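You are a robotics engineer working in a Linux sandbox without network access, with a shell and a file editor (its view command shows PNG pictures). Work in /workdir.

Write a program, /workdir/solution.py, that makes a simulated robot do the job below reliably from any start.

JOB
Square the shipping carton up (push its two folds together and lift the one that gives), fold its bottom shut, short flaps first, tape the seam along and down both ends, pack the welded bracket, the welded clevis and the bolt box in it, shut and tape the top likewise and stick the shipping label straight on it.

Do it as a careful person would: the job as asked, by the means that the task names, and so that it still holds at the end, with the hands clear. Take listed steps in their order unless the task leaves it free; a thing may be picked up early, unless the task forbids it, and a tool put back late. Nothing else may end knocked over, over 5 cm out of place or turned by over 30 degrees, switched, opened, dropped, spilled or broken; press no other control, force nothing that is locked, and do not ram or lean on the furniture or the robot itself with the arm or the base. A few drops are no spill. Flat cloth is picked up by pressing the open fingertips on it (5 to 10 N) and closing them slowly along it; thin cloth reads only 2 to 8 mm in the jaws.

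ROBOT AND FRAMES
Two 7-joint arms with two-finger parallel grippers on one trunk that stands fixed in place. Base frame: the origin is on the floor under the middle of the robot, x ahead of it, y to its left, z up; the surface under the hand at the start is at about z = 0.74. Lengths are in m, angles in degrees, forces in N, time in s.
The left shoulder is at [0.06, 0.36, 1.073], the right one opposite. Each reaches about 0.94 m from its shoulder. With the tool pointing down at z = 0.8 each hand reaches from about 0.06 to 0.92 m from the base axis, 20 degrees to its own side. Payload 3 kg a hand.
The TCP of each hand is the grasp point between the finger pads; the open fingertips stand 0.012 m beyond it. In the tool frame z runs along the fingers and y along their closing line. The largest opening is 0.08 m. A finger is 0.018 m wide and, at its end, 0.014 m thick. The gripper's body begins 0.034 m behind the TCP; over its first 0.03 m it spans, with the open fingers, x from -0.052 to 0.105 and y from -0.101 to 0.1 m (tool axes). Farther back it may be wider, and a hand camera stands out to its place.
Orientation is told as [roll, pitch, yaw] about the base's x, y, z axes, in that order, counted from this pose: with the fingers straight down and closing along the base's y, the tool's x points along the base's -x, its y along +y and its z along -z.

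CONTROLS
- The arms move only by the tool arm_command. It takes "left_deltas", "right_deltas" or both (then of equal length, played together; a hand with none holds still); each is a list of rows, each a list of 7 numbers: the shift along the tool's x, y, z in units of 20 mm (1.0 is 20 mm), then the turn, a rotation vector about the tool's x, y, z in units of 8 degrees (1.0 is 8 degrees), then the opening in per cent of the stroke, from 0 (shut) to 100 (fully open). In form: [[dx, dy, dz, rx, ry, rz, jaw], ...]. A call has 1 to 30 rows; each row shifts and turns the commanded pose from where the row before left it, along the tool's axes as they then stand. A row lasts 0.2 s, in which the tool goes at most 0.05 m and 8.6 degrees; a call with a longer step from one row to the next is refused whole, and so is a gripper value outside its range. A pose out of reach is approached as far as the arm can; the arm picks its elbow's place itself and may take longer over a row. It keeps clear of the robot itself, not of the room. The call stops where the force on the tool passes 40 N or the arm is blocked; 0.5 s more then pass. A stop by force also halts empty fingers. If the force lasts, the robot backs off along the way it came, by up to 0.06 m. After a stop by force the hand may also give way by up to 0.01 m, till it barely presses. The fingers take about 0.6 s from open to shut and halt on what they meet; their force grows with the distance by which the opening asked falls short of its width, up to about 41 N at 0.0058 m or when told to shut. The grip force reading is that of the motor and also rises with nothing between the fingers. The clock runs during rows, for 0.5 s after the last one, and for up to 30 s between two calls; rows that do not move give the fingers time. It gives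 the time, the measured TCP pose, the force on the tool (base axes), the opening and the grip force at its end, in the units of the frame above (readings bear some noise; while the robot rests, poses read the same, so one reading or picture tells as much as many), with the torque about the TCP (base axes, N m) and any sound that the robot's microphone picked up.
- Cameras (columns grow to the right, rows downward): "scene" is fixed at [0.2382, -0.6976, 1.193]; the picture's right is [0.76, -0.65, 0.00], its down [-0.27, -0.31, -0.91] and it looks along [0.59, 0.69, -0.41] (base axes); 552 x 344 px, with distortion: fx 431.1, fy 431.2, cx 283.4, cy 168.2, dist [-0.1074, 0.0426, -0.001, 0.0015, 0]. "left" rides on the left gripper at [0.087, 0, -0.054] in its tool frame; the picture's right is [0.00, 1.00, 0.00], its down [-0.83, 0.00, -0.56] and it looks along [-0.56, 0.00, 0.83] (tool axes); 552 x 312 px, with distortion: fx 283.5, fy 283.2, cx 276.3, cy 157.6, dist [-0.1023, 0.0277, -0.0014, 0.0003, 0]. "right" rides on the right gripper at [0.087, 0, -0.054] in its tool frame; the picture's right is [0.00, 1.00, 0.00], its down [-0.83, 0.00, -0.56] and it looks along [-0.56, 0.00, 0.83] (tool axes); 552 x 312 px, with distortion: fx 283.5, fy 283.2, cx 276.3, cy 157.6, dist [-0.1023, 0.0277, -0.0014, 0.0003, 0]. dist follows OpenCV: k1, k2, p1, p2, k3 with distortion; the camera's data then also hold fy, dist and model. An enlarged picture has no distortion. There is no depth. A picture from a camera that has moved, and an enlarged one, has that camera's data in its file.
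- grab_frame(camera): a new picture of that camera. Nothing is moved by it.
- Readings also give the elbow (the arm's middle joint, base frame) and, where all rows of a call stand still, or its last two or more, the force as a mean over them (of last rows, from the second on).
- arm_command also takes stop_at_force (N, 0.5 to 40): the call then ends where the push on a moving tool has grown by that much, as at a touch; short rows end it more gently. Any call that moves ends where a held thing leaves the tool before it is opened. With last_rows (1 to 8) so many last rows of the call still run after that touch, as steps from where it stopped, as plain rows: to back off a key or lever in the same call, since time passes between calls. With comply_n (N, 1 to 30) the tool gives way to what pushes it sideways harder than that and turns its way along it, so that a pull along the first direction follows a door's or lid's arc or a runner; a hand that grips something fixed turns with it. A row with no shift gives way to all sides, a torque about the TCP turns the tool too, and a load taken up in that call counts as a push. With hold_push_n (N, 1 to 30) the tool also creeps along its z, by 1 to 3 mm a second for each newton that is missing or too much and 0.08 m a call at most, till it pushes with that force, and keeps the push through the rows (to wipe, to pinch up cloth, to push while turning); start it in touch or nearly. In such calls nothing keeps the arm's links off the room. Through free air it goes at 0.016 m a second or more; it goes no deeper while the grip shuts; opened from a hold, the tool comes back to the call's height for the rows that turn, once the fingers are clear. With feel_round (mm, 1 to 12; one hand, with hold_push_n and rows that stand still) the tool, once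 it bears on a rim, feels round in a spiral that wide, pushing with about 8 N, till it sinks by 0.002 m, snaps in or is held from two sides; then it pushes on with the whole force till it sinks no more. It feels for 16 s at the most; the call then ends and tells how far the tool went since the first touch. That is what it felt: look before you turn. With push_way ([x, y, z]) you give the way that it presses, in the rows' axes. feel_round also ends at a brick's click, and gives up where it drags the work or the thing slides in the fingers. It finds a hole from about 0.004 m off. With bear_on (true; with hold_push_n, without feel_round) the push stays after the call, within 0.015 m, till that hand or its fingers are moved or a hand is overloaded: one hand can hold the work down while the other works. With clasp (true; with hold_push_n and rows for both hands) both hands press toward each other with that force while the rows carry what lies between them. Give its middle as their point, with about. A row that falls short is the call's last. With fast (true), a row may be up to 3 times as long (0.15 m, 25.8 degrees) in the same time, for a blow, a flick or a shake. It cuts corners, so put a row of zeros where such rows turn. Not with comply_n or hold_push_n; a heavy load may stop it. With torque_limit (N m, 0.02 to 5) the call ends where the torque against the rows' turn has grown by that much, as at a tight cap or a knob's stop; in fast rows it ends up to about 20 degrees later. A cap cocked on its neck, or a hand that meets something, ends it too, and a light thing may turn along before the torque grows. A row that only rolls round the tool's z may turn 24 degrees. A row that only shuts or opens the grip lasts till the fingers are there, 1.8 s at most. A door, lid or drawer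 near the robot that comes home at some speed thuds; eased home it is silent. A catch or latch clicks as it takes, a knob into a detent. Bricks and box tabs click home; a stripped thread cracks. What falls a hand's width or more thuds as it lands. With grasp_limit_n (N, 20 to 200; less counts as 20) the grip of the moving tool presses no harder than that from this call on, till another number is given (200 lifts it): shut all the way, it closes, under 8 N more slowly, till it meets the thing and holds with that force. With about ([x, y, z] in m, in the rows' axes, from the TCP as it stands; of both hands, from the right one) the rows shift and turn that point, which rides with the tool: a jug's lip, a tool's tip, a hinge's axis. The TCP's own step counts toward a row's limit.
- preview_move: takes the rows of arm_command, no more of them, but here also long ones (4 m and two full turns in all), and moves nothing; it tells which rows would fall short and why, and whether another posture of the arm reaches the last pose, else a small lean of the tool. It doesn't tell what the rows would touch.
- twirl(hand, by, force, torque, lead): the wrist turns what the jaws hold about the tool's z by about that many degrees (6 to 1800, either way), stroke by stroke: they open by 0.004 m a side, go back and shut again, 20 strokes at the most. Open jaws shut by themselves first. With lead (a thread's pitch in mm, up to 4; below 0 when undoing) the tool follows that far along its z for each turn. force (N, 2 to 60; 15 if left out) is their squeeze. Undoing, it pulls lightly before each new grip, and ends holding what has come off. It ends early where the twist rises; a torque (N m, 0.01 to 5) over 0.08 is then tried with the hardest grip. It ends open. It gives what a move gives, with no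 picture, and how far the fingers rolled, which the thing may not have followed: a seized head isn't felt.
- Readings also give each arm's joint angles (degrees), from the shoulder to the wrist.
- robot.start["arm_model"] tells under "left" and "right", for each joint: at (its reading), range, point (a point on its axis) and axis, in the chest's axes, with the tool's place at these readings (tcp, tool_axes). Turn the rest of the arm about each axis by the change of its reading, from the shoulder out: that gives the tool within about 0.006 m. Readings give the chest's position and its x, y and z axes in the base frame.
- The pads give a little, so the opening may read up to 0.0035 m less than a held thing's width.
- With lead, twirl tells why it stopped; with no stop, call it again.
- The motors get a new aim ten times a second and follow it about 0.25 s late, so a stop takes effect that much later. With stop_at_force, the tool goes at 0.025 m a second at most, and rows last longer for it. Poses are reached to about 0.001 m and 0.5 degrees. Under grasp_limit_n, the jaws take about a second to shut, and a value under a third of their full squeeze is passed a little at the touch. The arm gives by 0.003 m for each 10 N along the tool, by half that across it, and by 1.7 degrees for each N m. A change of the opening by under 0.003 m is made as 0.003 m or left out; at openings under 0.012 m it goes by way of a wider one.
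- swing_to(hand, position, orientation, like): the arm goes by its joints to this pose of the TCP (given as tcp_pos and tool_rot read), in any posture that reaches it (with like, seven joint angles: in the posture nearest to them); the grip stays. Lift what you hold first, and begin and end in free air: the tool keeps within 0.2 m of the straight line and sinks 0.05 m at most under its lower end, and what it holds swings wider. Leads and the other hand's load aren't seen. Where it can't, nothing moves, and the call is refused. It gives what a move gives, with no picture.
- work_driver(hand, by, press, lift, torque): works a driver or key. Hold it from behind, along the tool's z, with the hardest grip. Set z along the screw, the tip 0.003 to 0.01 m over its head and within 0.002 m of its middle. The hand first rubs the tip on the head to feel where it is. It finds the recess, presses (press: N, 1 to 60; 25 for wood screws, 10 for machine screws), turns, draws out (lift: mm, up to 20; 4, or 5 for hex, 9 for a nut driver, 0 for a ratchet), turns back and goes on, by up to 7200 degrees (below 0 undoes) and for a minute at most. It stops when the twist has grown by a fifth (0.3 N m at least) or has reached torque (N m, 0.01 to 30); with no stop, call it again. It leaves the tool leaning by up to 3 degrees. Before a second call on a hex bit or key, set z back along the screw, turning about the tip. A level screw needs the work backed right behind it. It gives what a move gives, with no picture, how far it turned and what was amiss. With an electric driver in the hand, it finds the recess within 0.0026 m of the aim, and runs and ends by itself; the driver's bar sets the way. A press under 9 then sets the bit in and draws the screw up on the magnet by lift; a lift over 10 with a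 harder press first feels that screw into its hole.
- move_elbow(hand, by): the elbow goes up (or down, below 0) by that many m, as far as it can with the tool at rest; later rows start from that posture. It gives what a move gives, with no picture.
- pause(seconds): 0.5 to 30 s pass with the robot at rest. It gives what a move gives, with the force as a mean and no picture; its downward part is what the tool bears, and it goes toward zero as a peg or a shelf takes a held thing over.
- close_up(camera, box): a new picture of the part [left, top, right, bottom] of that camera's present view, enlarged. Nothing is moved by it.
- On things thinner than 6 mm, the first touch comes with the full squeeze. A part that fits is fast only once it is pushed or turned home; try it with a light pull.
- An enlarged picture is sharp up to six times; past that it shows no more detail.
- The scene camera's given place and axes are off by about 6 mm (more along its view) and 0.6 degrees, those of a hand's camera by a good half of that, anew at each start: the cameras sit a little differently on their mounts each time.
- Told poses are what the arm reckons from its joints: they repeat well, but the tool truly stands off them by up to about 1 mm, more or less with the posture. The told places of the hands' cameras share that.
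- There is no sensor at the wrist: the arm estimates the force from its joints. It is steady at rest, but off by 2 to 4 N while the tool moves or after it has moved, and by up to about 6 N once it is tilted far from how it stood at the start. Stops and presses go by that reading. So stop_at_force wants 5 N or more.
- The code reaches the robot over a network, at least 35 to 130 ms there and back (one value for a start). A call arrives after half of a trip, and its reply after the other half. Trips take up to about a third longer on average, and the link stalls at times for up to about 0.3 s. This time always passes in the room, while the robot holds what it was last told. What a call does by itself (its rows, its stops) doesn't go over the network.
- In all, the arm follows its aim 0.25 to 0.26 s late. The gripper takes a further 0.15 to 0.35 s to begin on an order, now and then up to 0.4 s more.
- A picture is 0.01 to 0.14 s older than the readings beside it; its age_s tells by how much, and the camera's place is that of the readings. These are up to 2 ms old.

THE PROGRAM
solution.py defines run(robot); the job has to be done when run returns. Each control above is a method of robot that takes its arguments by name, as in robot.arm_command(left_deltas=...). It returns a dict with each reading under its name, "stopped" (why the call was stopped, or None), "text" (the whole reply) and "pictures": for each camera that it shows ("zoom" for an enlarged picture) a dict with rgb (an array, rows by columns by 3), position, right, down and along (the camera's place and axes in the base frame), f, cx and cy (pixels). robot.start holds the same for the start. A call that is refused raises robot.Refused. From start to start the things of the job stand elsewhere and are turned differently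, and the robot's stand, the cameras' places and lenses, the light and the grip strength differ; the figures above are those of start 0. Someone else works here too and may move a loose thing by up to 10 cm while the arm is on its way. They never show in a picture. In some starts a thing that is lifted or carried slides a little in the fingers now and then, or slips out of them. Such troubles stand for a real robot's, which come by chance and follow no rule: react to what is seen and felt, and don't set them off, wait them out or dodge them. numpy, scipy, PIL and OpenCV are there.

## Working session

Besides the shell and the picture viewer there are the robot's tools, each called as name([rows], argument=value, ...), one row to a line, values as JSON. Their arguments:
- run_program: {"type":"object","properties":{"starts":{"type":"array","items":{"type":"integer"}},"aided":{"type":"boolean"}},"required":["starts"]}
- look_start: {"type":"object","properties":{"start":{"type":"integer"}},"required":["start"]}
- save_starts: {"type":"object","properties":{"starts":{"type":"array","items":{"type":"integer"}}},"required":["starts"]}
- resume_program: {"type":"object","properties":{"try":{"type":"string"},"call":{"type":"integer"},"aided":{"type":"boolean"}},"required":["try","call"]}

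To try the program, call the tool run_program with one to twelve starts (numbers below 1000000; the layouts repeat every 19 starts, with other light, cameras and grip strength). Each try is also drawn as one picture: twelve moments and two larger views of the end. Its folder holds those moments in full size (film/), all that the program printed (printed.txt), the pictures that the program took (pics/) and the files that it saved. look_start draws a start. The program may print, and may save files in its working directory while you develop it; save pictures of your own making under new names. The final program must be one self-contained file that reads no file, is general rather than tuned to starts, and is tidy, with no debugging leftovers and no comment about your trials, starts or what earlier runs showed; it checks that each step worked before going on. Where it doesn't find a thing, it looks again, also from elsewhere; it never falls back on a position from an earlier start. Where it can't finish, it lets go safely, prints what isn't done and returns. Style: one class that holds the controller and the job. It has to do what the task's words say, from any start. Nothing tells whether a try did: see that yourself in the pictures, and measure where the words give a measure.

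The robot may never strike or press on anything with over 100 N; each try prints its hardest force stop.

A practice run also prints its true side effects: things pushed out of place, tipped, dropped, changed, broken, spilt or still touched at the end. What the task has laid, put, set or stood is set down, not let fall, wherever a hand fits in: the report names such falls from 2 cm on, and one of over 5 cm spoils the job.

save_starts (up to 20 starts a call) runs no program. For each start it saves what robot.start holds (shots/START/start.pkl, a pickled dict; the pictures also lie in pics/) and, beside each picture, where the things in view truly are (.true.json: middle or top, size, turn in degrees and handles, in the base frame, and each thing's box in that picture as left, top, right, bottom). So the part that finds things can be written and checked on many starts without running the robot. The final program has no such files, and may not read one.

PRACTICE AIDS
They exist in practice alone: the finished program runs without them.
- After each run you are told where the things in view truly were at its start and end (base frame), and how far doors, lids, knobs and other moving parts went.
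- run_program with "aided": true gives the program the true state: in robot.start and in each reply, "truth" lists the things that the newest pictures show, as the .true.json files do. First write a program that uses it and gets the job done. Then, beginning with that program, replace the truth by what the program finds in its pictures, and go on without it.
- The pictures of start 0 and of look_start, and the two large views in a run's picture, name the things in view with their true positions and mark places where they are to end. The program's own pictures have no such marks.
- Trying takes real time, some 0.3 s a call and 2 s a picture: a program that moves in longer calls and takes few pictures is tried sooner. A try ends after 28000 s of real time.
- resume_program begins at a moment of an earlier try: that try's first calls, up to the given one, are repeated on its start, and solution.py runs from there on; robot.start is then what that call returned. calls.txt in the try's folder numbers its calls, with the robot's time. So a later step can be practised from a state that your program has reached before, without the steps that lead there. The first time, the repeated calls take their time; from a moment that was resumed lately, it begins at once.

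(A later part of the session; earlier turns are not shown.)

```bash
cd /workdir; cat src/f_job*
```

```text
    # ------------------------------------------------------------------ squaring the carton up

    def work_spot(self):
        """Where the upright carton is worked on: in reach of both hands, and midway between the feeder and the gun."""
        return np.array([max(0.67, self.front_edge + 0.09), np.clip(self.midway, -0.27, -0.18), -8.0])

    def flat_spot(self):
        return np.array([self.front_edge + 0.075, max(self.midway - 0.005, -0.32), -90.0])

    def lay_out(self):
        """Draws the flat carton straight before the robot, where both hands reach its folds."""
        goal = self.flat_spot()
        self.clear_parts(goal[1] + 0.41)
        for _ in range(6):
            place = self.find_lying()
            miss = goal - place[:3]
            if np.all(np.abs(miss) < [0.009, 0.015, 7]):
                return
            # The card only turns with the fingertips while it slides, so a short way is given a bow.
            bow = np.array([0.0, np.clip(abs(miss[2]) * 0.003 - np.hypot(*miss[:2]) / 2, 0.0, 0.05)])
            poses = [(np.array([*(place[:2] + miss[:2] * 1.07 * share + bow * sin(180 * share)), TABLE + 0.018]),
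                      hand(place[2] + miss[2] * 1.15 * share + 270)) for share in np.linspace(0, 1, 12)]
            self.rest("left")
            self.jaw["right"] = 100
            self.travel({"right": raised(poses[0], 0.02)}, 0.9)
            self.go("right", poses[0], step=0.004)
            self.go("right", *poses[1:], step=0.01)
            self.shift("right", UP * 0.05, step=0.02)
        raise RuntimeError("the flat carton can't be drawn into reach")

    def open_tube(self):
        """Pushes the folds together, lifts the right one and takes it over the top, well past square."""
        x, y, heading, shear = self.places["carton"]
        along, shear = way(heading), max(shear, 2.0)
        fold = np.array([x, y, TABLE + 0.014]) - along * (LENGTH + WIDTH * cos(shear)) / 2 - way(heading + 90) * 0.008

        def poses(angle, squeeze):
            away = max(0.0, 0.041 - 0.058 * cos(angle) / sin(angle)) - squeeze * max(0.0, cos(angle))
            left = fold - along * (0.008 + away) if anchored else fold - along * 0.075 + UP * 0.18
            right = fold + along * (LENGTH + 0.0105) + (WIDTH - squeeze) * (along * cos(angle) + UP * sin(angle))
            return (left, hand(heading + 180, 6)), (right, hand(heading, 6))

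        anchored = True
        self.jaw = dict.fromkeys(SIGN, 55)
        self.travel({side: raised(pose, 0.05) for side, pose in zip(SIGN, poses(shear, -0.007))}, 0.98)
        if self.go_both(poses(shear, -0.007), stop_at_force=12):
            raise RuntimeError("a finger came down on the carton")
        self.go_both(poses(shear, 0.0))
        angle, squeeze = shear, 0.0
        schedule = [(2, 12), (2.5, 22), (5, 24), (10, 24), (15, 22), (20, 20), (27, 16), (34, 14),
                    *[(goal, 13) for goal in range(41, 98, 7)], (103, 12), (111, 10), (120, 8), (130, 6), (137, 5), (110, 5), (95, 4)]
        for goal, force in schedule:
            if goal < shear:
                continue
            push = self.force("right") @ (along * cos(angle) + UP * sin(angle))
            harder = np.clip((force - push) / 2200, -0.006, 0.008)
            self.go_both(*[poses(angle + (goal - angle) * t, squeeze + harder * t) for t in (0.25, 0.5, 0.75, 1)])
            angle, squeeze = goal, squeeze + harder
            if angle == 34 and np.linalg.norm(self.pose("right")[0] - self.pose("left")[0]) > 0.377:
                self.go_both(*[poses(back, squeeze) for back in np.linspace(34, 2, 12)], poses(2, -0.007), step=0.01)
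                raise RuntimeError("the fold doesn't give")
            if angle == 97:
                anchored = False
                self.go("left", shifted(self.aim["left"], -along * 0.006), poses(angle, squeeze)[0], step=0.03)
        self.shift("right", along * 0.005 + UP * 0.03, step=0.005)

    def stand_up(self):
        """Clasps the lying tube by its ends and stands it on its top flaps; the hands end high enough to clear the feeder."""
        def hold(centre, gap, roll, azimuth=90):
            return clasp(centre, azimuth, gap, roll, 48)

        x, y, heading, _ = self.places["carton"]
        start = np.array([x, y, TABLE + 0.085]) - way(heading + 90) * 0.018
        ahead = self.front_edge + 0.105
        end = np.array([ahead, max(self.work_spot()[1], 0.26 - np.sqrt(0.765 ** 2 - (ahead - 0.08) ** 2)), ON_FLAPS + 0.0175])
        high = [1, 1, 0] * end + UP * 0.925
        self.jaw = dict.fromkeys(SIGN, 55)
        self.travel(dict(zip(SIGN, hold(start + UP * 0.06, 0.144, -33, heading + 180))), 0.98)
        self.go_both(hold(start, 0.129, -33, heading + 180))
        self.go_both(hold(start, 0.108, -33, heading + 180), step=0.003)
        self.go_both(hold(start + UP * 0.09, 0.108, -33, heading + 180), hold(high, 0.108, -33), step=0.02)
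        self.go_both(*[hold(high, 0.108, roll) for roll in range(-27, 58, 6)])
        self.go_both(hold(end, 0.108, 57), step=0.01)
        self.level, self.places["carton"] = ON_FLAPS, np.array([ahead - 0.007, end[1], -90.0, 90.0])
        self.go_both(hold(end, 0.128, 57), step=0.005)
        self.go_both(hold(end + UP * 0.05, 0.134, 45), hold(end + UP * 0.14, 0.154, 0))

    def stands(self):
        """Whether the tube has come to stand; else notes where it lies."""
        if self.level:
            with suppress(RuntimeError):
                self.find_standing((0, 0))
                return True
        self.level = None
        self.find_lying()
        return False

    def square_up(self):
        self.lay_out()
        self.repeat(self.open_tube, lambda: self.find_lying()[3] > 70)
        self.repeat(self.stand_up, self.stands, 3)

    # ------------------------------------------------------------------ folding the flaps

    def on_short(self, sign, angle, gap, radius=0.052, y=0.0):
        return on_flap(self.at(sign * (LENGTH + BOARD) / 2, y, SHORT_HINGE - LONG_HINGE), sign * way(self.heading), angle, radius, gap)

    def on_long(self, sign, angle, gap, radius, x=0.0):
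        return on_flap(self.at(x, sign * (WIDTH + BOARD) / 2), sign * way(self.heading + 90), angle, radius, gap)

    def push_long(self, sign, angle, gap=0.0):
        """The pose that pushes the left (+1) or right (-1) long flap to this angle."""
        rotation = hand(self.heading + 90 * sign, np.interp(angle, (-30, 0), (35, 52)))
        return touch(rotation, *self.on_long(sign, angle, gap, np.interp(angle, (0, 55), (0.069, 0.047))))

    def crease_both_shorts(self):
        """Folds both short flaps of the crosswise tube well over at once, so that they stay leaning in."""
        def poses(angle, gap=0.0):
            rotations = {sign: hand(self.heading + 22 - 90 * sign) for sign in (-1, 1)}
            return [touch(rotation, *self.on_short(sign, angle, gap), -np.sign(sign * rotation[:, 1] @ way(self.heading)))
                    for sign, rotation in rotations.items()]

        self.jaw = dict.fromkeys(SIGN, 100)
        self.travel(dict(zip(SIGN, poses(0, 0.013))), 1.07)
        self.go_both(poses(0), step=0.01)
        self.go_both(*[poses(angle) for angle in range(5, 121, 5)])
        self.go_both(*[poses(angle, 0.003) for angle in range(111, 54, -8)])
        self.go_both([raised(pose, 0.08) for pose in poses(55, 0.003)])

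    def turn_carton(self):
        """Pinches the near long flap and slides the tube round to the work spot, its seam pointing away."""
        start, goal = self.places["carton"][:3], self.work_spot()
        arm = -way(start[2] + 90) * (WIDTH + BOARD) / 2
        steps = [start, (start[0], goal[1], start[2]), *np.linspace((start[0], goal[1], start[2]), (start[0], *goal[1:]), 17), goal]
        poses = [(np.array([x, y, 0.972]) + turn(UP, heading - start[2]) @ arm, hand(heading)) for x, y, heading in steps]
        self.rest("left")
        self.jaw["right"] = 40
        self.travel({"right": raised(poses[0], 0.05)})
        self.go("right", poses[0], step=0.02)
        self.grip("right", 0)
        self.go("right", *poses[1:], step=0.01)
        self.places["carton"] = np.array([*goal, 90.0])
        self.grip("right", 60)
        self.shift("right", UP * 0.07)

    def tuck_longs(self, start):
        """Holds the short flaps down till the left long flap is over them, and then brings the right one over."""
        between = self.at(0, -0.046, -0.008), hand(self.heading - 90)
        self.jaw = dict.fromkeys(SIGN, 100)
        self.travel({"left": raised(self.push_long(1, start, 0.03), 0.1), "right": raised(between, 0.14)})
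        self.go_both((self.push_long(1, start, 0.01), raised(between, 0.07)), step=0.02)
        self.go("right", between, step=0.008)
        self.go("left", *[self.push_long(1, angle) for angle in np.arange(start, 65, 4)])
        self.go_both(*[(self.push_long(1, 64 + 4 * k), raised(between, 0.033 * k)) for k in (1, 2, 3, 4)])
        self.go("right", raised(self.push_long(-1, start, 0.03), 0.1), self.push_long(-1, start, 0.02), step=0.025, jaw=60)
        self.go("right", *[self.push_long(-1, angle) for angle in np.arange(start, 81, 4)], step=0.008)

    def catch_longs(self):
        """Brings both long flaps most of the way down again from where they have sprung back to."""
        self.jaw = {"left": 100, "right": 60}
        self.travel({side: self.push_long(sign, 12, 0.012) for side, sign in SIGN.items()})
        self.go_both(*[(self.push_long(1, angle), self.push_long(-1, angle)) for angle in range(12, 81, 4)])

    def hold_longs(self):
        """Presses the long flaps home and leaves the left hand holding both, at the near end of the seam."""
        self.go_both(*[(self.push_long(1, angle), self.push_long(-1, angle)) for angle in (85, 89, 93)])
        self.press("right", self.push_long(-1, 93), 9)
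        self.go("left", *[self.push_long(1, angle, 0.003) for angle in (80, 65, 50, 35, 18)])
        self.go("left", raised(self.push_long(1, 18, 0.01), 0.02), jaw=0)
        slanted = hand(self.heading + 150, 25)
        finger = np.sign(slanted[:, 1] @ way(self.heading + 90))
        self.go("left", *[touch(slanted, *self.on_long(1, angle, gap, 0.056, -0.07), finger, 0)
                          for angle, gap in [(18, 0.012), *((angle, 0) for angle in range(18, 89, 5))]])
        across = self.at(-0.075, 0, 0.002) - slanted @ [0.009, 0, 0.012], slanted
        self.go("left", raised(across, 0.001), jaw=45, step=0.005)
        self.press("left", across, 12)
        self.shift("right", [0, -0.02, 0.1], step=0.02)

    def in_place(self, *stands, sides=SIGN):
        """Whether the upright carton is found at the work spot."""
        self.find_standing(*stands, sides=sides)
        return np.all(np.abs(self.work_spot() - self.places["carton"][:3]) < [0.014, 0.03, 6])

    def fold_bottom(self):
        self.repeat(self.crease_both_shorts, lambda: self.find_standing((58, 0), (0, 0))[::2].min() > 40)
        self.repeat(self.turn_carton, lambda: self.in_place((58, 0)))
        self.tuck_longs(0)
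        self.hold_longs()

    def crease_each_short(self):
        """Folds the short flaps of the packed carton well over in turn, while the left hand holds its rim."""
        def pose(sign, angle, gap=0.0):
            return touch(hand(self.heading + 180), *self.on_short(sign, angle, gap, np.interp(angle, (0, 50), (0.066, 0.052)), -0.025))

        rim = touch(hand(self.heading + 90, 45), self.at(0, 0.074, 0.002), UP)
        self.rest("left", "right")
        self.jaw = {"left": 5, "right": 60}
        self.travel({"left": raised(rim, 0.01)})
        self.go("left", raised(rim, -0.009), step=0.004)
        for sign in (-1, 1):
            self.travel({"right": pose(sign, 0, 0.012)}, 0.96)
            self.go("right", *[pose(sign, angle) for angle in range(0, 121, 5)])
            self.go("right", *[pose(sign, angle, 0.004) for angle in range(107, 54, -13)])
        self.go_both([raised(self.aim[side], 0.1) for side in SIGN])

    def raise_longs(self):
        """Brings the spread long flaps upright, from where they spring back only a little."""
        def poses(outward, gap=0.0):
            if outward < 35:
                return [touch(hand(self.heading + 90 * sign, 35), *self.on_long(sign, -outward, gap, 0.066)) for sign in (1, -1)]
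            rotations = {sign: hand(self.heading + 90 * sign, 35) for sign in (1, -1)}
            return [(self.on_long(sign, -outward, -BOARD / 2, FLAP)[0] + sign * way(self.heading + 90) * (gap - 0.001)
                     - rotation @ [-0.009, 0, 0.003], rotation) for sign, rotation in rotations.items()]

        self.jaw = dict.fromkeys(SIGN, 80)
        self.travel(dict(zip(SIGN, poses(78, 0.013))), 0.97, step=0.03)
        self.go_both(*[poses(outward) for outward in np.linspace(78, 0, 20)])
        self.go_both(*[poses(outward, outward / 4400) for outward in np.linspace(6, 35, 6)])
        self.go_both([raised(pose, 0.08) for pose in poses(35, 0.008)])

    def fold_top(self):
        self.repeat(self.crease_each_short, lambda: self.find_standing((60, -75), (0, -75))[::2].min() > 40)
        self.repeat(self.raise_longs, lambda: self.find_standing((60, -27), (60, -75))[1::2].min() > -42)
        self.tuck_longs(-32)
        self.hold_longs()

    # ------------------------------------------------------------------ taping

    def gun_pose(self, x, h, pitch, normal=90, force=0.0, point=ROLLER, y=0.0):
        """The pose that puts a point of the gun at (x, h) over the seam and presses with force against the normal."""
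        outward = np.array([cos(normal), sin(normal)])
        frame = np.array([[-sin(pitch), cos(pitch)], [cos(pitch), sin(pitch)]])
        lever = frame @ (point - [self.gun_slide, 0])
        across = np.array([-lever[1], lever[0]])
        give = force * (0.00042 * outward + 0.022 * across * (across @ outward))
        x, h = np.array([x, h]) - give - lever
        rotation = axes(UP * cos(pitch) - way(self.heading) * sin(pitch), way(self.heading + 90))
        return self.at(x, y, h + 0.0005), turn(rotation[:, 1], -GUN_LEAN) @ rotation

    def grip_handle(self, grasp):
        self.jaw["right"] = 100
        self.travel({"right": raised(grasp, 0.06)}, 0.92)
        if self.go("right", grasp, stop_at_force=12) or abs(self.grip("right", 0) - 0.022) > 0.003:
            raise RuntimeError("the tape gun's handle isn't in the jaws")

    def take_gun(self):
        """Grips the gun by its handle and lifts it."""
        x, y, heading = self.places["gun"]
        grasp = np.array([x, y, TABLE]) + turn(UP, heading) @ GUN_GRIP, hand(heading + 180, GUN_LEAN)
        self.grip_handle(grasp)
        self.carried, self.gun_home, self.gun_slide = ("right", "gun", grasp), self.places["gun"], 0.0
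        self.shift("right", UP * 0.03, step=0.015)

    def longest_stroke(self, points, spin=0.0):
        """Poses of the right fingertips along as many of the points as some stance reaches; an upright hand turns by spin."""
< truncated lines 256-345 >
...onto the far (+1) or near (-1) end, in short strokes: the jaws bear most under a growing push."""
        x, normal = sign * (LENGTH / 2 + BOARD + ROLLER_RADIUS), 90 - 90 * sign
        # Going down, the roller would catch on the wall's upper edge, so there it only dabs.
        strokes = [(h, h + 0.013) for h in np.linspace(-0.054, -0.015, 4)] if sign > 0 else [
            (-0.008, -0.008), (-0.015, -0.028), (-0.029, -0.042), (-0.043, -0.056)]
        for begin, end in strokes:
            self.go("right", self.gun_pose(x, begin, pitch, normal, -2), self.gun_pose(x, begin, pitch, normal, 6),
                    self.gun_pose(x, end, pitch, normal, 10), self.gun_pose(x, end, pitch, normal, -2), step=0.004)

    def tape_far_end_twisting(self):
        """For a weak grip, which bears more the further it is pried: one stroke while the wrist twists on. The gun slides a little."""
        def pose(h, force, twist):
            position, rotation = self.gun_pose(LENGTH / 2 + BOARD + ROLLER_RADIUS, h, 8, 0, force)
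            return position, rotation @ turn(UP, twist)

        rolling = [pose(h, 10, np.interp(h, (-0.052, -0.046, 0.0), (2, 6, 13))) for h in (-0.052, -0.049, *np.linspace(-0.046, 0, 9))]
        self.go("right", pose(-0.054, -2, 0), pose(-0.054, 6, 0), *rolling, pose(0, 4, 6), pose(0.002, -2, 0), step=0.006)
        self.gun_slide = 0.006

    def cut_tape(self):
        """Tips the gun till its blade bites."""
        for pitch, force in ((44, 6), (41, 8), (44, 12), (38, 10)):
            self.go("right", self.gun_pose(-0.119, -0.033, pitch, point=BLADE), step=0.006)
            self.go("right", self.gun_pose(-LENGTH / 2 - BOARD, -0.033, pitch, 180, force, BLADE), step=0.003)
            if "snap" in self.state["text"]:
                return

    def draw_tape(self):
        """Rolls the tape up the far end, along the seam and down the near end, and cuts it there."""
        gun = self.gun_pose
        self.go("right", *self.gun_route(), gun(0.14, -0.054, 5))
        self.go("right", gun(0.133, -0.054, 5), step=0.01)
        if self.state["right_gripper_force"] > 23.5:
            self.tape_end(1, 5)
        else:
            self.tape_far_end_twisting()
        self.go("right", gun(0.129, -0.002, 5), gun(0.129, 0.012, 5), gun(0.122, 0.021, 5), gun(0.106, 0.021, 5), step=0.006)
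        self.go("right", gun(0.106, 0.014, 5), step=0.003)
        higher = self.gun_slide - self.press("right", self.aim["right"], 5)
        self.gun_slide, top = max(higher, 0.0), 0.014 + min(higher, 0.0)
        self.go("right", gun(0, top, 5), step=0.008)
        hold = touch(hand(self.heading + 90, 45), *self.on_long(1, 90, 0, 0.027))
        self.shift("left", UP * 0.03, step=0.01)
        self.go("left", shifted(self.aim["left"], way(self.heading + 90) * 0.06), raised(hold, 0.03), jaw=100)
        self.go("left", raised(hold, -0.001), step=0.01)
        self.press("left", hold, 18)
        self.go("right", gun(-0.106, top, 10), step=0.008)
        self.go("right", gun(-0.108, 0.02, 14), gun(-0.12, 0.02, 25), gun(-0.131, 0.012, 35), gun(-0.133, -0.002, 50),
                gun(-0.131, -0.007, 60), step=0.008)
        self.tape_end(-1, 60)
        self.go("right", gun(-0.131, -0.055, 60), step=0.004)
        self.cut_tape()
        self.go("right", gun(-0.14, -0.05, 42), gun(-0.145, 0.03, 25), step=0.015)

    def return_gun(self):
        home = shifted(self.carried[2], -way(self.gun_home[2]) * self.gun_slide)
        self.go("right", self.gun_pose(-0.03, 0.06, 15, y=-0.03), self.gun_pose(0.05, 0.05, 20, y=-0.17), self.beside_carton(),
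                raised(home, 0.05))
        self.set_down(home)
        self.gun_home = None

    def taped(self):
        """Whether tape shows all along the seam and down both ends."""
        self.find_standing((90, 90), (90, 35))
        views = self.view_standing(0, SIGN)
        self.rest("left")
        for sign in (1, -1):
            views += self.look(right=(self.at(sign * 0.085, 0), self.heading + 90 - 90 * sign, CAMERA_TILT, 0.17))
        track = [(x, BOARD, UP) for x in np.linspace(-0.095, 0.095, 14)]
        track += [(sign * (LENGTH / 2 + BOARD), h, sign * way(self.heading)) for sign in (1, -1) for h in (-0.016, -0.03, -0.044)]
        for x, h, outward in track:
            points = np.array([self.at(x, y, h) for y in (-0.04, -0.012, 0.012, 0.04)])
            if not any(self.sample(view, view["tint"][..., 0], points) @ [-0.5, 0.5, 0.5, -0.5] > 0.06
                       for view in views if (view["origin"] - points[0]) @ outward > 0.02):
                return False
        return True

    def holds_flaps(self):
        return np.linalg.norm(self.aim["left"][0] - self.at(-0.075, 0)) < 0.05

    def tape_once(self):
        if not (self.holds_flaps() and self.in_place((90, 90), sides=["right"])):
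            self.restore_gun()
            if not self.in_place((87, 35), (90, 90)):
                self.repeat(self.slide_home, lambda: self.in_place((87, 35), (90, 90)), 3)
            self.catch_longs()
            self.hold_longs()
            self.find_standing((90, 90), sides=["right"])
        self.find("gun", "right")
        if not self.holds_flaps():
            raise RuntimeError("the flaps have sprung up")
        self.take_gun()
        self.draw_tape()
        self.return_gun()
        self.shift("left", UP * 0.08)

    def tape(self):
        self.repeat(self.tape_once, self.taped, 6)
        with suppress(RuntimeError):
            self.restore_gun()

    # ------------------------------------------------------------------ packing

    def astride(self):
        return [(self.at(0, 0.22 * sign, 0.12), hand(180 + 55 * sign)) for sign in SIGN.values()]

    def clasp_walls(self, centre):
        """Comes down on both sides of the upright carton and clasps its long walls."""
        def hold(height, gap):
            return clasp(centre + UP * height, self.heading + 90, gap, 0, -60)

        self.rest("left", "right")
        self.jaw = dict.fromkeys(SIGN, 60)
        self.travel(dict(zip(SIGN, self.astride())))
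        self.go_both(hold(0.15, 0.14), hold(0, 0.095))
        self.go_both(hold(0, 0.072), step=0.003)

    def unclasp(self, level):
        """Lets go of the carton at the work spot."""
        self.level, self.places["carton"] = level, np.array([*self.work_spot(), 90.0])
        for aside, up, step in ((0.028, 0, 0.005), (0.03, 0.15, 0.045)):
            self.go_both([shifted(self.aim[side], way(self.heading + 90) * aside * sign + UP * up) for side, sign in SIGN.items()], step=step)

    def slide_home(self):
        """Clasps a carton that has been pushed aside and slides it back to the work spot."""
        x, y, heading = self.work_spot()
        self.clasp_walls(self.at(0, 0, -0.02))
        self.go_both(clasp(np.array([x, y, self.at(0, 0, -0.018)[2]]), heading + 90, 0.072, 0, -60), step=0.008)
        self.unclasp(self.level)
        self.go_both(self.astride())

    def flip(self):
        """Clasps the carton by its long walls and turns it end over end onto its taped bottom."""
        goal = self.work_spot()
        start = self.at(0.02, 0) * [1, 1, 0] + UP * 0.845
        high, end = (np.array([*goal[:2], height]) - way(goal[2]) * 0.02 for height in (0.945, 0.827))

        def hold(centre, roll, heading=goal[2]):
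            return clasp(centre, heading + 90, 0.072, -roll, np.interp(roll, (0, 90, 120, 180), (-60, -80, -90, -135)))

        self.clasp_walls(start)
        self.go_both(hold(start + UP * 0.05, 0, self.heading), hold(high, 0), step=0.02)
        self.go_both(*[hold(high, roll) for roll in range(5, 181, 5)])
        self.go_both(hold(end + UP * 0.02, 180), step=0.015)
        self.go_both(hold(end - UP * 0.004, 180), step=0.003, stop_at_force=6)
        self.unclasp(ON_BOTTOM)

    def spread(self):
        """Bends both long flaps far out, so that a hand can come down on the rim."""
        def poses(outward, gap=0.0):
            contacts = {sign: self.on_long(sign, -outward, -BOARD - gap, 0.058, -0.022) for sign in (1, -1)}
            return [touch(hand(self.heading + 90 * sign, 22), point, -normal) for sign, (point, normal) in contacts.items()]

        self.jaw = dict.fromkeys(SIGN, 80)
        self.travel(dict(zip(SIGN, poses(0, 0.012))), 0.98, step=0.03)
        self.go_both(*[poses(outward) for outward in range(0, 146, 5)])
        self.go_both(*[poses(outward) for outward in range(138, 84, -7)])
        self.go_both([raised(pose, 0.08) for pose in poses(89)])

    def put_in(self, name):
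        """Brings a part into the right hand's reach, takes it and lowers it into its corner of the carton."""
        for _ in range(4):
            self.find(name, "left" if self.places[name][1] > 0.15 else "right")
            if self.best_grasp("right", name, self.places[name], True) is None:
                self.relay(name, self.places["carton"][1] + 0.28)
                continue
            self.rest("left")
            if self.pick("right", name, True) is not None:
                break
        else:
            raise RuntimeError(f"the {name} can't be brought into reach")
        x, y, azimuth, hang = CORNERS[name]
        width = self.state["right_width"]
        pose = self.at(x, np.sign(y) * min(abs(y), 0.047 - width / 2), -0.036), hand(self.heading + azimuth)
        beside, over = self.at(x / 2, 0.19, hang + 0.042), self.at(x, 0.04, hang + 0.02)
        self.travel({"right": (beside, pose[1])}, beside[2], step=0.035)
        self.go("right", (over, pose[1]), *[raised(pose, height) for height in (0.04, 0.02, 0.013, 0.008, 0.004, 0)])
        self.carried = None
        self.grip("right", min(100, (width + 0.01) / 0.0008))
        self.shift("right", UP * 0.17, step=0.03)

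    def packed(self, name):
        """Whether the part shows on the carton's floor."""
        self.find_standing((0, -75))
        self.rest("left")
        view, = self.look(right=(self.at(0, 0, -0.08), self.heading + 180, 8, 0.32))
        inside = self.paint(view, placed([block((-0.1, 0.1), (-0.06, 0.06), (0, 0.04))], self.places["carton"]))
        return bool(self.blobs(self.colour(view, name) * inside))

    def turn_over(self):
        self.flip()
        self.find_standing((0, 0))
        self.repeat(self.spread, lambda: self.find_standing((0, -75), (0, 0))[1::2].max() < -60, 3)

    def pack(self):
        for name in PARTS:
            self.repeat(lambda: self.put_in(name), lambda: self.packed(name), 7)
            del self.places[name]

    # ------------------------------------------------------------------ labelling

    def take_label(self):
        """Pinches the label's free end and peels it off the feeder."""
        x, y, heading = self.find("feeder", "left")
        grasp = pinch(np.array([x, y, TABLE + LABEL_HEIGHT + 0.001]) - way(heading) * PANEL / 2, heading, 36, 0.022)
        self.jaw["left"] = 90
        self.travel({"left": shifted(grasp, -way(heading) * 0.07 + UP * 0.06)})
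        self.go("left", shifted(grasp, -way(heading) * 0.05), step=0.02)
        if self.go("left", grasp, stop_at_force=9):
            raise RuntimeError("a finger met the feeder")
        self.grip("left", 0)
        self.go("left", *[shifted(grasp, -way(heading) * back + UP * up) for back, up in ((0.005, 0.02), (0.015, 0.05), (0.03, 0.12))],
                step=0.01)

    def has_label(self):
        """Whether the label is felt between the fingers or, since it is so thin, is at least gone from the feeder."""
        if self.state["left_width"] > 0.00015:
            return self.state["left_width"] < 0.002
        x, y, heading = self.places["feeder"]
        view, = self.look(left=((x, y, TABLE + 0.07), 180 + heading, 35, 0.25))
        patches, = placed([block((0.0, 0.02, 0.04), (-0.03, -0.02, 0.02, 0.03), [LABEL_HEIGHT])], self.places["feeder"])
        return np.nanmean(self.sample(view, self.colour(view, "label"), patches)) < 0.25

    def lay_label(self):
        """Lays the label along the seam, far end first, pushes it on and slides the fingers off it."""
        def pose(slope):
            hinge = self.at(1.5 * PANEL, 0, 0.002) + 2 * PANEL * (UP * sin(slope) - way(self.heading) * cos(slope))
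            return pinch(hinge, self.heading, np.interp(slope, (0, 50), (55, 33)), 0.024)

        self.go("left", raised(pose(50), 0.06), jaw=0)
        self.go("left", raised(pose(50), 0.01), step=0.02)
        self.go("left", *[pose(slope) for slope in range(50, 9, -5)], step=0.005)
        idle = self.force("left")[2]
        self.go("left", pose(5), pose(0), step=0.005)
        self.press("left", pose(0), idle + 10)
        self.grip("left", 12)
        self.shift("left", -0.036 * self.aim["left"][1][:, 2], step=0.004)
        self.shift("left", [-0.03, 0, 0.06])
        self.rest("left")

    def rub_label(self):
        self.jaw["right"] = 50
        for panel in (1, 0, -1):
            middle = np.array([*self.places["label"][:2], self.at(0, 0, 0.002)[2]]) + way(self.heading) * panel * PANEL
            pad = touch(hand(self.heading + 180), middle, UP)
            self.travel({"right": raised(pad, 0.006)}, 0.88, step=0.02)
            self.go("right", raised(pad, -0.005), step=0.002)
        self.shift("right", UP * 0.05, step=0.02)

    def labelled(self):
        """Whether the label shows on the carton's top; notes its place."""
        views = self.look(right=(self.at(0, 0), self.heading + 180, 10, 0.24))
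        guesses = [(*self.at(x, y)[:2], self.heading + turned)
                   for x in (0, -0.03, 0.03) for y in (0, -0.02, 0.02) for turned in (0, -20, 20)]
        self.places["label"], match = self.search(
            views, "label", lambda place: placed(SHAPES["label"], place, self.at(0, 0, 0.002)[2]), guesses, (0.03, 0.03, 10))
        return match > 0.6

    def label(self):
        self.rest("right")
        self.repeat(self.take_label, self.has_label)
        self.repeat(self.lay_label, self.labelled, 3)
        self.rub_label()
        if not self.labelled() or abs(self.places["label"][2] - self.heading) > 5:
            raise RuntimeError("the label doesn't sit straight")

    def steps(self):
        return [("look round", self.survey), ("square the carton up", self.square_up),
                ("fold the bottom shut", self.fold_bottom), ("tape the bottom", self.tape),
                ("turn the carton over", self.turn_over), ("pack the parts", self.pack),
                ("fold the top shut", self.fold_top), ("tape the top", self.tape), ("stick the label on", self.label)]

    def work(self):
        steps = self.steps()
        for index, (_, step) in enumerate(steps):
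            try:
                step()
            except (RuntimeError, self.robot.Refused) as trouble:
                print(f"Stopped, since {trouble}. Not done: " + ", ".join(name for name, _ in steps[index:]))
                self.let_go()
                break
        self.rest("left", "right")


def run(robot):
    Packer(robot).work()
```

```bash
cd /workdir; sed -n 250,350p src/f_job*
```

```text
        self.grip_handle(grasp)
        self.carried, self.gun_home, self.gun_slide = ("right", "gun", grasp), self.places["gun"], 0.0
        self.shift("right", UP * 0.03, step=0.015)

    def longest_stroke(self, points, spin=0.0):
        """Poses of the right fingertips along as many of the points as some stance reaches; an upright hand turns by spin."""
        def stroke(azimuth, lean):
            poses = [touch(hand(azimuth + spin * share * (lean == 0), lean), point, UP)
                     for point, share in zip(points, np.linspace(-0.5, 0.5, len(points)))]
            return list(takewhile(lambda pose: self.room("right", pose, "gun") > -0.005, poses))

        stances = (200, 0), (270, 0), (200, 25), (240, 25), (270, 25), (375, -55), (350, -55)
        return max((stroke(*stance) for stance in stances), key=len)

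    def tip_gun(self):
        """Pushes a gun that stands on edge over toward its place; False if the fingers don't get beside it."""
        roll, heading = placed([GUN_ROLL], self.places["gun"], TABLE + 0.045)[0], self.places["gun"][2]
        push = way(heading + 90) * np.sign(way(heading + 90)[:2] @ (self.gun_home[:2] - [0.1, 0.05] - roll[:2]))
        poses = self.longest_stroke([roll - push * 0.055, roll + push * 0.025])
        if len(poses) == 2:
            self.jaw["right"] = 0
            self.travel({"right": raised(poses[0], 0.06)}, 0.97)
            self.go("right", poses[0], stop_at_force=8)
            self.shift("right", push * 0.08, step=0.01)
            self.shift("right", UP * 0.08)
            self.places["gun"] = self.places["gun"] + push * 0.08
        return len(poses) == 2

    def drag_gun(self):
        """Presses two fingertips on the roll and slides the gun toward its place."""
        start, goal = (placed([GUN_ROLL], place, TABLE + 0.029)[0] for place in (self.places["gun"], self.gun_home))
        spin = np.clip(wrap(self.gun_home[2] - self.places["gun"][2]), -100, 100) * (np.linalg.norm(goal - start) < 0.12)
        poses = self.longest_stroke([start + (goal - start) * [share ** 2, share, 0] for share in np.linspace(0, 1, 9)], spin)
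        if len(poses) < 2:
            raise RuntimeError("the tape gun lies out of reach")
        self.jaw["right"] = 50
        self.travel({"right": raised(poses[0], 0.07)}, 0.97)
        self.go("right", raised(poses[0], -0.012), stop_at_force=6)
        top = self.aim["right"][0][2] - poses[0][0][2]
        top -= self.press("right", self.aim["right"], 9)
        self.go("right", *[raised(pose, top) for pose in poses], step=0.012)
        self.shift("right", UP * 0.06)
        self.places["gun"] = self.places["gun"] + (poses[-1][0] - poses[0][0])

    def turn_gun_over(self):
        """Lifts the upturned gun by its tail, so that it hangs, gives it a half turn and lays it down again."""
        tail, heading = placed([np.array([-0.138, 0.036, 0.029])], self.places["gun"])[0], self.places["gun"][2]
        head = np.minimum(tail + way(heading) * 0.288, [0.84, 1, 1])
        arc = [(head + 0.288 * (UP * sin(slope) - way(heading) * cos(slope)), hand(heading + 180, 35)) for slope in range(70, -1, -5)]
        self.grip_handle((tail, hand(heading + 360, -30)))
        self.go("right", (arc[2][0], hand(heading + 360, -30)), step=0.03)
        self.travel({"right": raised(arc[0], 0.02)}, 1.07)
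        self.go("right", *arc, step=0.015)
        self.grip("right", 60)
        self.shift("right", UP * 0.1)

    def restore_gun(self):
        """Brings a gun that has slipped back to where it was taken from, hub up."""
        def near():
            miss = self.gun_home - self.places["gun"]
            return np.hypot(*miss[:2]) < 0.025 and abs(wrap(miss[2])) < 12

        def mend():
            lie = self.tipped.get("gun")
            if lie == "upturned" and near():
                self.turn_gun_over()
            elif lie != "on edge" or not self.tip_gun():
                self.drag_gun()

        def restored():
            self.find("gun", "right")
            return near() and "gun" not in self.tipped

        if self.gun_home is not None and not restored():
            self.repeat(mend, restored, 12)
        self.gun_home = None

    def gun_route(self):
        """Poses that stand the gun up beside the carton and take it round to the far end, its head low over the work top."""
        start, facing = self.carried[2]
        corners = [self.gun_pose(x, 0, 5, y=y) for x, y in ((0.06, -0.17), (0.145, -0.13), (0.145, 0))]
        bulk = np.vstack(placed(BOUNDS["gun"], self.places["gun"])) - start
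        spin = Rotation.from_matrix(corners[0][1] @ facing.T).as_rotvec()
        route = []
        for share in np.linspace(0.125, 1, 8):
            rotation = Rotation.from_rotvec(spin * share).as_matrix()
            height = TABLE + 0.025 - (bulk @ rotation[2]).min()
            route.append((np.array([*(start + (corners[0][0] - start) * share)[:2], height]), rotation @ facing))
        return route + [raised(corner, height - corner[0][2]) for corner in corners[1:]]

    def beside_carton(self):
        """The pose through which the gun passes between lying flat and standing over the seam."""
        return self.at(0.03, -0.26) * [1, 1, 0] + UP * 0.98, self.gun_pose(0, 0, 45)[1]

    def tape_end(self, sign, pitch):
        """Rolls the tape onto the far (+1) or near (-1) end, in short strokes: the jaws bear most under a growing push."""
        x, normal = sign * (LENGTH / 2 + BOARD + ROLLER_RADIUS), 90 - 90 * sign
        # Going down, the roller would catch on the wall's upper edge, so there it only dabs.
        strokes = [(h, h + 0.013) for h in np.linspace(-0.054, -0.015, 4)] if sign > 0 else [
            (-0.008, -0.008), (-0.015, -0.028), (-0.029, -0.042), (-0.043, -0.056)]
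        for begin, end in strokes:
```

```bash
cd /workdir; cat src/a_geometry* src/b_motion*
```

```text
"""Makes up a shipping carton, packs it, seals it and labels it, with two arms and their hand cameras.

A pose is (position, rotation matrix) of a TCP in the base frame; lengths are in m, angles in degrees.
Things are found by fitting the outline of a few convex solids to a colour in the pictures.
"""
from contextlib import suppress
from itertools import takewhile

import cv2
import numpy as np
from scipy.spatial.transform import Rotation

UP = np.array([0.0, 0.0, 1.0])
SIGN = {"left": 1, "right": -1}
OTHER = {"left": "right", "right": "left"}
TOOL_DOWN = np.diag([-1.0, 1.0, -1.0])
CAMERA_PLACE = np.array([0.087, 0.0, -0.054])
CAMERA_TILT = 34.0
TABLE = 0.74

# The carton: hinge lines, board, and the height of its middle on open flaps and on its shut bottom.
LENGTH, WIDTH, FLAP, BOARD = 0.22, 0.15, 0.075, 0.0035
SHORT_HINGE, LONG_HINGE = 0.047, 0.051
ON_FLAPS, ON_BOTTOM = TABLE + 0.126, TABLE + 0.052

# The tape gun: the middle of its roll and where it is gripped (its own frame), the lean at which the handle's tail bears
# on the hand, so that the head can't sag, and the roller and the blade from the grip (toward the tail, toward the roll).
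GUN_ROLL = np.array([0.0365, 0.0095, 0.029])
GUN_GRIP, GUN_LEAN = np.array([-0.042, -0.017, 0.029]), 19
ROLLER, BLADE, ROLLER_RADIUS = np.array([-0.184, -0.0335]), np.array([-0.1735, -0.0085]), 0.012

# The label is three stiff panels long; the feeder's place is that of the label's middle on it.
PANEL, LABEL_HEIGHT = 0.038, 0.075

# The parts: the width that is gripped, and the TCP's height for a deep grip and for one by the very top.
PARTS = {"bracket": (0.006, 0.768, 0.783), "clevis": (0.027, 0.768, 0.784), "bolt box": (0.045, 0.762, 0.777)}

# Where the hand leaves each part in the carton (x, y, the hand's azimuth), and how far the part hangs under the TCP.
CORNERS = {"bracket": (0.046, 0.029, 180, 0.043), "clevis": (0.044, -0.033, 180, 0.044), "bolt box": (-0.046, 0, 0, 0.064)}

# Colours as (log red/green, log blue/green) against the table's grey.
TINTS = {"card": (0.17, -0.25), "tape": (0.45, -0.72), "gun": (0.8, 0.0),
         "bracket": (-0.42, 0.52), "clevis": (0.16, -0.95), "bolt box": (-0.42, -0.28)}


def cos(degrees):
    return np.cos(np.radians(degrees))


def sin(degrees):
    return np.sin(np.radians(degrees))


def way(azimuth):
    return np.array([cos(azimuth), sin(azimuth), 0.0])


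def bearing(vector):
    return np.degrees(np.arctan2(vector[1], vector[0]))


def wrap(angle, period=360.0):
    return (angle + period / 2) % period - period / 2


def turn(axis, degrees):
    return Rotation.from_rotvec(axis * np.radians(degrees)).as_matrix()


def axes(x, z):
    return np.column_stack([x, np.cross(z, x), z])


def hand(azimuth, lean=0.0):
    """Fingers down with the camera toward azimuth; the wrist then leans toward the camera's side."""
    return turn(way(azimuth + 90), lean) @ axes(way(azimuth), -UP)


def touch(rotation, point, normal, finger=0, half_opening=0.04):
    """The pose whose fingertips (or the one finger +1 or -1) just meet a face with this outward normal."""
    x, y, _ = np.tanh(8 * rotation.T @ normal)
    tip = [-0.009 * x, finger * (half_opening + 0.007) - abs(finger) * 0.007 * y, 0.012]
    return point - rotation @ tip, rotation


def shifted(pose, vector):
    return pose[0] + vector, pose[1]


def raised(pose, height):
    return shifted(pose, UP * height)


def clasp(centre, azimuth, gap, roll, lean):
    """Both hands' poses with their fingertips gap to either side of centre, rolled about the line between them."""
    return [touch(turn(way(azimuth), roll) @ hand(azimuth + (0 if sign * lean > 0 else 180), lean),
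                  centre + sign * gap * way(azimuth), sign * way(azimuth)) for sign in SIGN.values()]


def on_flap(hinge, outward, angle, radius, gap):
    """A point gap off the outer face of a flap that is turned inward by angle, and that face's normal."""
    normal = outward * cos(angle) + UP * sin(angle)
    return hinge + radius * (UP * cos(angle) - outward * sin(angle)) + normal * (BOARD / 2 + gap), normal


def pinch(hinge, heading, pitch, short):
    """Fingers that close in an upright plane, pitched down, with their tips short of a label's first hinge."""
    along = way(heading) * cos(pitch) - UP * sin(pitch)
    return hinge - (short + 0.012) * along, axes(way(heading + 90), along)


def viewpoint(target, azimuth, tilt, distance):
    """The pose whose camera looks at target from that side, tilted that far from straight above."""
    rotation = hand(azimuth, tilt - CAMERA_TILT)
    return target + distance * (way(azimuth) * sin(tilt) + UP * cos(tilt)) - rotation @ CAMERA_PLACE, rotation


def block(xs, ys, zs):
    return np.array([(x, y, z) for x in xs for y in ys for z in zs], float)


def disc(x, y, radius, zs):
    return np.array([(x + radius * cos(a), y + radius * sin(a), z) for a in range(0, 360, 20) for z in zs])


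def placed(solids, place, height=TABLE):
    """The solids put at place = (x, y, heading, ...)."""
    rotation = turn(UP, place[2])
    return [solid @ rotation.T + [place[0], place[1], height] for solid in solids]


def carton_shape(shear, flaps, lower):
    """Walls and flaps about the carton's middle; flaps (far, left, near, right) and lower are turned inward."""
    end, side = way(0) * LENGTH / 2, way(shear) * WIDTH / 2
    corners = [end - side, end + side, side - end, -end - side, end - side]
    solids = []
    for k, (a, b) in enumerate(zip(corners, corners[1:])):
        length, hinge = np.linalg.norm(b - a), (SHORT_HINGE, LONG_HINGE)[k % 2]
        along = (b - a) / length
        out = np.cross(along, UP)
        solids.append(a + block((0, length), (0, BOARD), (-hinge, hinge)) @ [along, out, UP])
        flap = block((0.003, length - 0.003), (-BOARD / 2, BOARD / 2), (0, FLAP))
        for up, angle in ((UP, flaps[k]), (-UP, lower)):
            frame = [along, out * cos(angle) + up * sin(angle), up * cos(angle) - out * sin(angle)]
            solids.append(a + up * hinge + out * BOARD / 2 + flap @ frame)
    return solids


def lying_carton(place):
    """The carton on a long wall; place is (x, y, heading, shear), and a shear of 2 degrees is flat."""
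    solids = [solid @ turn(way(0), 90).T for solid in carton_shape(place[3], (0, 0, 0, 0), 0)]
    return placed(solids, place, TABLE + BOARD + WIDTH / 2 * sin(place[3]))


def lug(ys):
    outline = [(-0.022, 0.0045), (0.022, 0.0045)] + [(0.0137 * cos(a), 0.027 + 0.0137 * sin(a)) for a in range(20, 161, 35)]
    return np.array([(x, y, z) for x, z in outline for y in ys])


SHAPES = {
    "bracket": [block((-0.04, 0.04), (-0.025, 0.025), (0, 0.006)), block((-0.04, 0.04), (-0.003, 0.003), (0, 0.038))],
    "clevis": [block((-0.033, 0.033), (-0.024, 0.024), (0, 0.0045)), lug((-0.0135, -0.008)), lug((0.008, 0.0135))],
    "bolt box": [block((-0.035, 0.035), (-0.0225, 0.0225), (0, 0.032))],
    "gun": [np.vstack([block((-0.1515, -0.024), (-0.0272, -0.0072), (0.015, 0.0425)),
                       block((-0.1515, -0.024), (-0.0247, -0.0097), (0.0125, 0.045))]),
            disc(0.0365, 0.0095, 0.0363, (0.053, 0.055))],
    "feeder": [block((-0.0237, 0.084), (-0.0587, 0.0587), (0, 0.0715))],
    "label": [block((-1.5 * PANEL, 1.5 * PANEL), (-PANEL, PANEL), (0, 0.0003))],
}

# Boxes round the things, and round the carton: lying, on its flaps, and on its bottom with the long flaps spread.
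BOUNDS = {**SHAPES, "feeder": [*SHAPES["feeder"], block((-1.5 * PANEL, 0), (-PANEL, PANEL), (0.07, LABEL_HEIGHT + 0.002))],
          "gun": [SHAPES["gun"][0], disc(0.0365, 0.0095, 0.05, (0, 0.058)), block((0.08, 0.154), (-0.063, -0.01), (0, 0.058))]}
CARTON_BOUNDS = {None: [block((-0.187, 0.187), (-0.127, 0.127), (0, 0.012))],
                 ON_FLAPS: [block((-0.116, 0.116), (-0.081, 0.081), (0, 0.254))],
                 ON_BOTTOM: [block((-0.116, 0.116), (-0.081, 0.081), (0, 0.18)), block((-0.11, 0.11), (-0.153, 0.153), (0, 0.125))]}


def hand_shape(opening):
    """Two fingers, body, camera, the box opposite the camera, and wrist, in the tool frame."""
    half = opening / 2
    fingers = [np.vstack([block((-0.009, 0.009), (s * half, s * (half + 0.014)), [0.012]),
                          block((-0.011, 0.011), (s * half, s * (half + 0.028)), [-0.034])]) for s in (1, -1)]
    return fingers + [block((-0.022, 0.022), (-0.101, 0.101), (-0.105, -0.034)),
                      block((0.07, 0.105), (-0.014, 0.014), (-0.072, -0.036)),
                      block((-0.052, -0.02), (-0.022, 0.022), (-0.08, -0.042)),
                      disc(0, 0, 0.055, (-0.26, -0.105))]


def hand_points(pose, opening):
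    """Points all over the hand at this pose."""
    shares = np.linspace(0, 1, 9)[:, None, None, None]
    points = [(shares * solid[:, None] + (1 - shares) * solid).reshape(-1, 3) for solid in hand_shape(opening)[:5]]
    return np.vstack(points) @ pose[1].T + pose[0]


class Packer:
    """The controller and the job."""

    def __init__(self, robot):
        self.robot = robot
        self.state = robot.start
        self.aim = {side: self.pose(side) for side in SIGN}
        self.jaw = {side: 100.0 for side in SIGN}
        self.mount = {side: np.zeros(6) for side in SIGN}
        self.grey = {}
        self.front_edge, self.left_edge, self.midway = 0.5, 0.62, 0.0
        self.places = {}
        self.level = None
        self.carried = None
        self.gun_home, self.gun_slide = None, 0.0
        self.tipped = {}

    # ------------------------------------------------------------------ moving

    def pose(self, side):
        rotation = Rotation.from_euler("xyz", self.state[side + "_tool_rot"], degrees=True).as_matrix()
        return np.array(self.state[side + "_tcp_pos"]), rotation @ TOOL_DOWN

    def force(self, side):
        return np.array(self.state[side + "_force"])

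    def move(self, routes, step=0.045, **options):
        """Plays each hand's poses together, in rows of at most step; True if a touch that was asked for ended it."""
        rows = {side: [] for side in routes}
        for poses in zip(*routes.values()):
            legs = {}
            for side, (position, rotation) in zip(routes, poses):
                start, facing = self.aim[side]
                legs[side] = position - start, Rotation.from_matrix(facing.T @ rotation).as_rotvec(), facing
                self.aim[side] = position, rotation
            count = int(np.ceil(max(max(np.linalg.norm(shift) / step, np.linalg.norm(spin) / np.radians(8.4), 0.5)
                                    for shift, spin, _ in legs.values()) - 1e-6))
            for side, (shift, spin, facing) in legs.items():
                for i in range(count):
                    local = (facing @ Rotation.from_rotvec(spin * i / count).as_matrix()).T @ shift
                    rows[side].append([*(local / count / 0.02).tolist(), *(np.degrees(spin) / count / 8).tolist(),
                                       float(self.jaw[side])])
        for first in range(0, max(map(len, rows.values())), 30):
            self.state = self.robot.arm_command(**{side + "_deltas": rows[side][first:first + 30] for side in rows}, **options)
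            if self.state["stopped"] or "out of reach" in self.state["text"]:
                short = max(np.linalg.norm(self.pose(side)[0] - self.aim[side][0]) for side in routes)
                self.aim.update({side: self.pose(side) for side in (SIGN if self.state["stopped"] else routes)})
                if self.state["stopped"] and "stop_at_force" in options:
                    return True
                if self.state["stopped"] or short > 0.01:
                    raise RuntimeError(self.state["stopped"] or "a pose is out of reach")
        return False

    def go(self, side, *poses, jaw=None, **options):
        if jaw is not None:
            self.jaw[side] = jaw
        return self.move({side: poses}, **options)

    def go_both(self, *pairs, jaw=None, **options):
        if jaw is not None:
            self.jaw = dict.fromkeys(SIGN, jaw)
        return self.move(dict(zip(SIGN, zip(*pairs))), **options)

    def shift(self, side, vector, **options):
        return self.go(side, shifted(self.aim[side], vector), **options)

    def grip(self, side, jaw):
        self.go(side, self.aim[side], jaw=jaw)
        return self.state[side + "_width"]

    @staticmethod
    def wrist_angle(side, rotation):
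        """The camera's azimuth, counted on within the range that this wrist turns through."""
        middle = 180 - 55 * SIGN[side]
        return middle + wrap(bearing(rotation[:, 0]) - middle)

    def reaches(self, side, pose, margin=0.0):
        arm = pose[0] - 0.207 * pose[1][:, 2] - [0.06, 0.36 * SIGN[side], 1.073]
        twist = self.wrist_angle(side, pose[1]) - bearing(arm) - (180 - 45 * SIGN[side])
        return np.linalg.norm(arm) < 0.785 - margin and abs(twist) < 145 and pose[0][1] * SIGN[side] > margin - 0.3

    def travel(self, goals, height=1.05, **options):
        """Up to a free height, across while the wrist turns the way it can, and on to each goal."""
        routes = {}
        for side, goal in goals.items():
            start = self.aim[side]
            first, last = (raised(pose, max(0.0, height - pose[0][2])) for pose in (start, goal))
            begin, end = self.wrist_angle(side, start[1]), self.wrist_angle(side, goal[1])
            spin = Rotation.from_matrix(turn(UP, begin - end) @ goal[1] @ start[1].T).as_rotvec()
            across = [(first[0] + (last[0] - first[0]) * t,
                       turn(UP, (end - begin) * t) @ Rotation.from_rotvec(spin * t).as_matrix() @ start[1]) for t in (0.5, 1)]
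            routes[side] = [first, *across, goal]
        self.move(routes, **options)

    def rest(self, *sides):
        """Takes the hands out of the way and their elbows back up."""
        spots = {side: (np.array([0.5, 0.5 * SIGN[side], 1.07]), hand(180)) for side in sides}
        spots = {side: spot for side, spot in spots.items() if np.linalg.norm(spot[0] - self.aim[side][0]) > 0.01}
        if spots:
            self.travel(spots)
        for side in sides:
            if abs(self.state[side + "_joint angles"][2]) > 25:
                with suppress(self.robot.Refused):
                    self.state = self.robot.swing_to(hand=side, position=self.aim[side][0].tolist(), orientation=[0.0, 0.0, 0.0],
                                                     like=[-15.0 * SIGN[side], -12.0, 0.0, 135.0, 0.0, 60.0, -15.0 * SIGN[side]])
                self.aim[side] = self.pose(side)

    def press(self, side, pose, force):
        """Sinks from a pose that is in touch till the hand presses down with about this force; gives the depth."""
        depth = 0.0
        for _ in range(3):
            missing = force - self.force(side)[2]
            if abs(missing) < 2:
                break
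            depth = np.clip(depth + missing / 2800, -0.012, 0.014)
            self.go(side, raised(pose, -depth), step=0.003)
        return depth

    def set_down(self, pose):
        """Lowers the carried thing onto the work top and draws the hand up from it."""
        side = self.carried[0]
        self.go(side, raised(pose, 0.012), step=0.02)
        self.go(side, raised(pose, -0.001), stop_at_force=8)
        self.carried = None
        self.grip(side, min(100, (self.state[side + "_width"] + 0.026) / 0.0008))
        self.shift(side, UP * 0.1)

    def let_go(self):
        """Puts back what is still carried, opens the hands a little and draws them up from whatever they touch."""
        self.state = self.robot.pause(seconds=0.8)
        self.aim = {side: self.pose(side) for side in SIGN}
        if self.carried:
            side, name, grasp = self.carried
            if self.state[side + "_width"] > 0.002:
                with suppress(RuntimeError):
                    self.shift(side, [0, -0.15, 0.02] if name == "gun" else UP * max(0.03, 0.96 - self.aim[side][0][2]), step=0.02)
                with suppress(RuntimeError):
                    if name == "gun":
                        self.go(side, self.beside_carton())
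                    self.travel({side: raised(grasp, 0.05)}, 0.0 if name == "gun" else 0.96, step=0.03)
                    self.set_down(grasp)
            if self.carried:
                self.places[name], self.carried = np.array([*self.pose(side)[0][:2], self.places[name][2]]), None
        for side in SIGN:
            with suppress(RuntimeError):
                self.grip(side, min(100, self.state[side + "_width"] / 0.0008 + 25))
        for side in SIGN:
            with suppress(RuntimeError):
                self.shift(side, -0.02 * self.aim[side][1][:, 2], step=0.01)
                self.shift(side, UP * max(0.0, 1.03 - self.aim[side][0][2]), step=0.03)
        for side in (*SIGN, *SIGN):
            with suppress(RuntimeError):
                self.rest(side)

    def repeat(self, action, done, tries=4):
        """Does the action till done() finds that it has worked."""
        reason = "it has no effect"
        for _ in range(tries):
            try:
                action()
            except (RuntimeError, self.robot.Refused) as trouble:
                reason = str(trouble)
                self.let_go()
            if done():
                return
        raise RuntimeError(reason)

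    def view_pose(self, side, target, azimuth, tilt, distance):
        """A viewpoint on target; where it is too far for the arm, a more slanting one from nearer the shoulder."""
        target = np.array([*target, TABLE][:3])
        toward = azimuth + wrap(bearing([0.06, 0.36 * SIGN[side]] - target[:2]) - azimuth)
        for share in np.arange(0, 1.01, 0.05):
            pose = viewpoint(target, azimuth + (toward - azimuth) * share, tilt + 35 * share, distance + 0.15 * share)
            if self.reaches(side, pose, 0.01):
                break
        return pose

    def look(self, height=1.05, **wishes):
        """Views for each hand's (target, azimuth, tilt, distance)."""
        self.travel({side: self.view_pose(side, *wish) for side, wish in wishes.items()}, height)
        self.aim.update({side: self.pose(side) for side in wishes if np.linalg.norm(self.pose(side)[0] - self.aim[side][0]) > 0.0025})
        return [self.shoot(side) for side in wishes]
```

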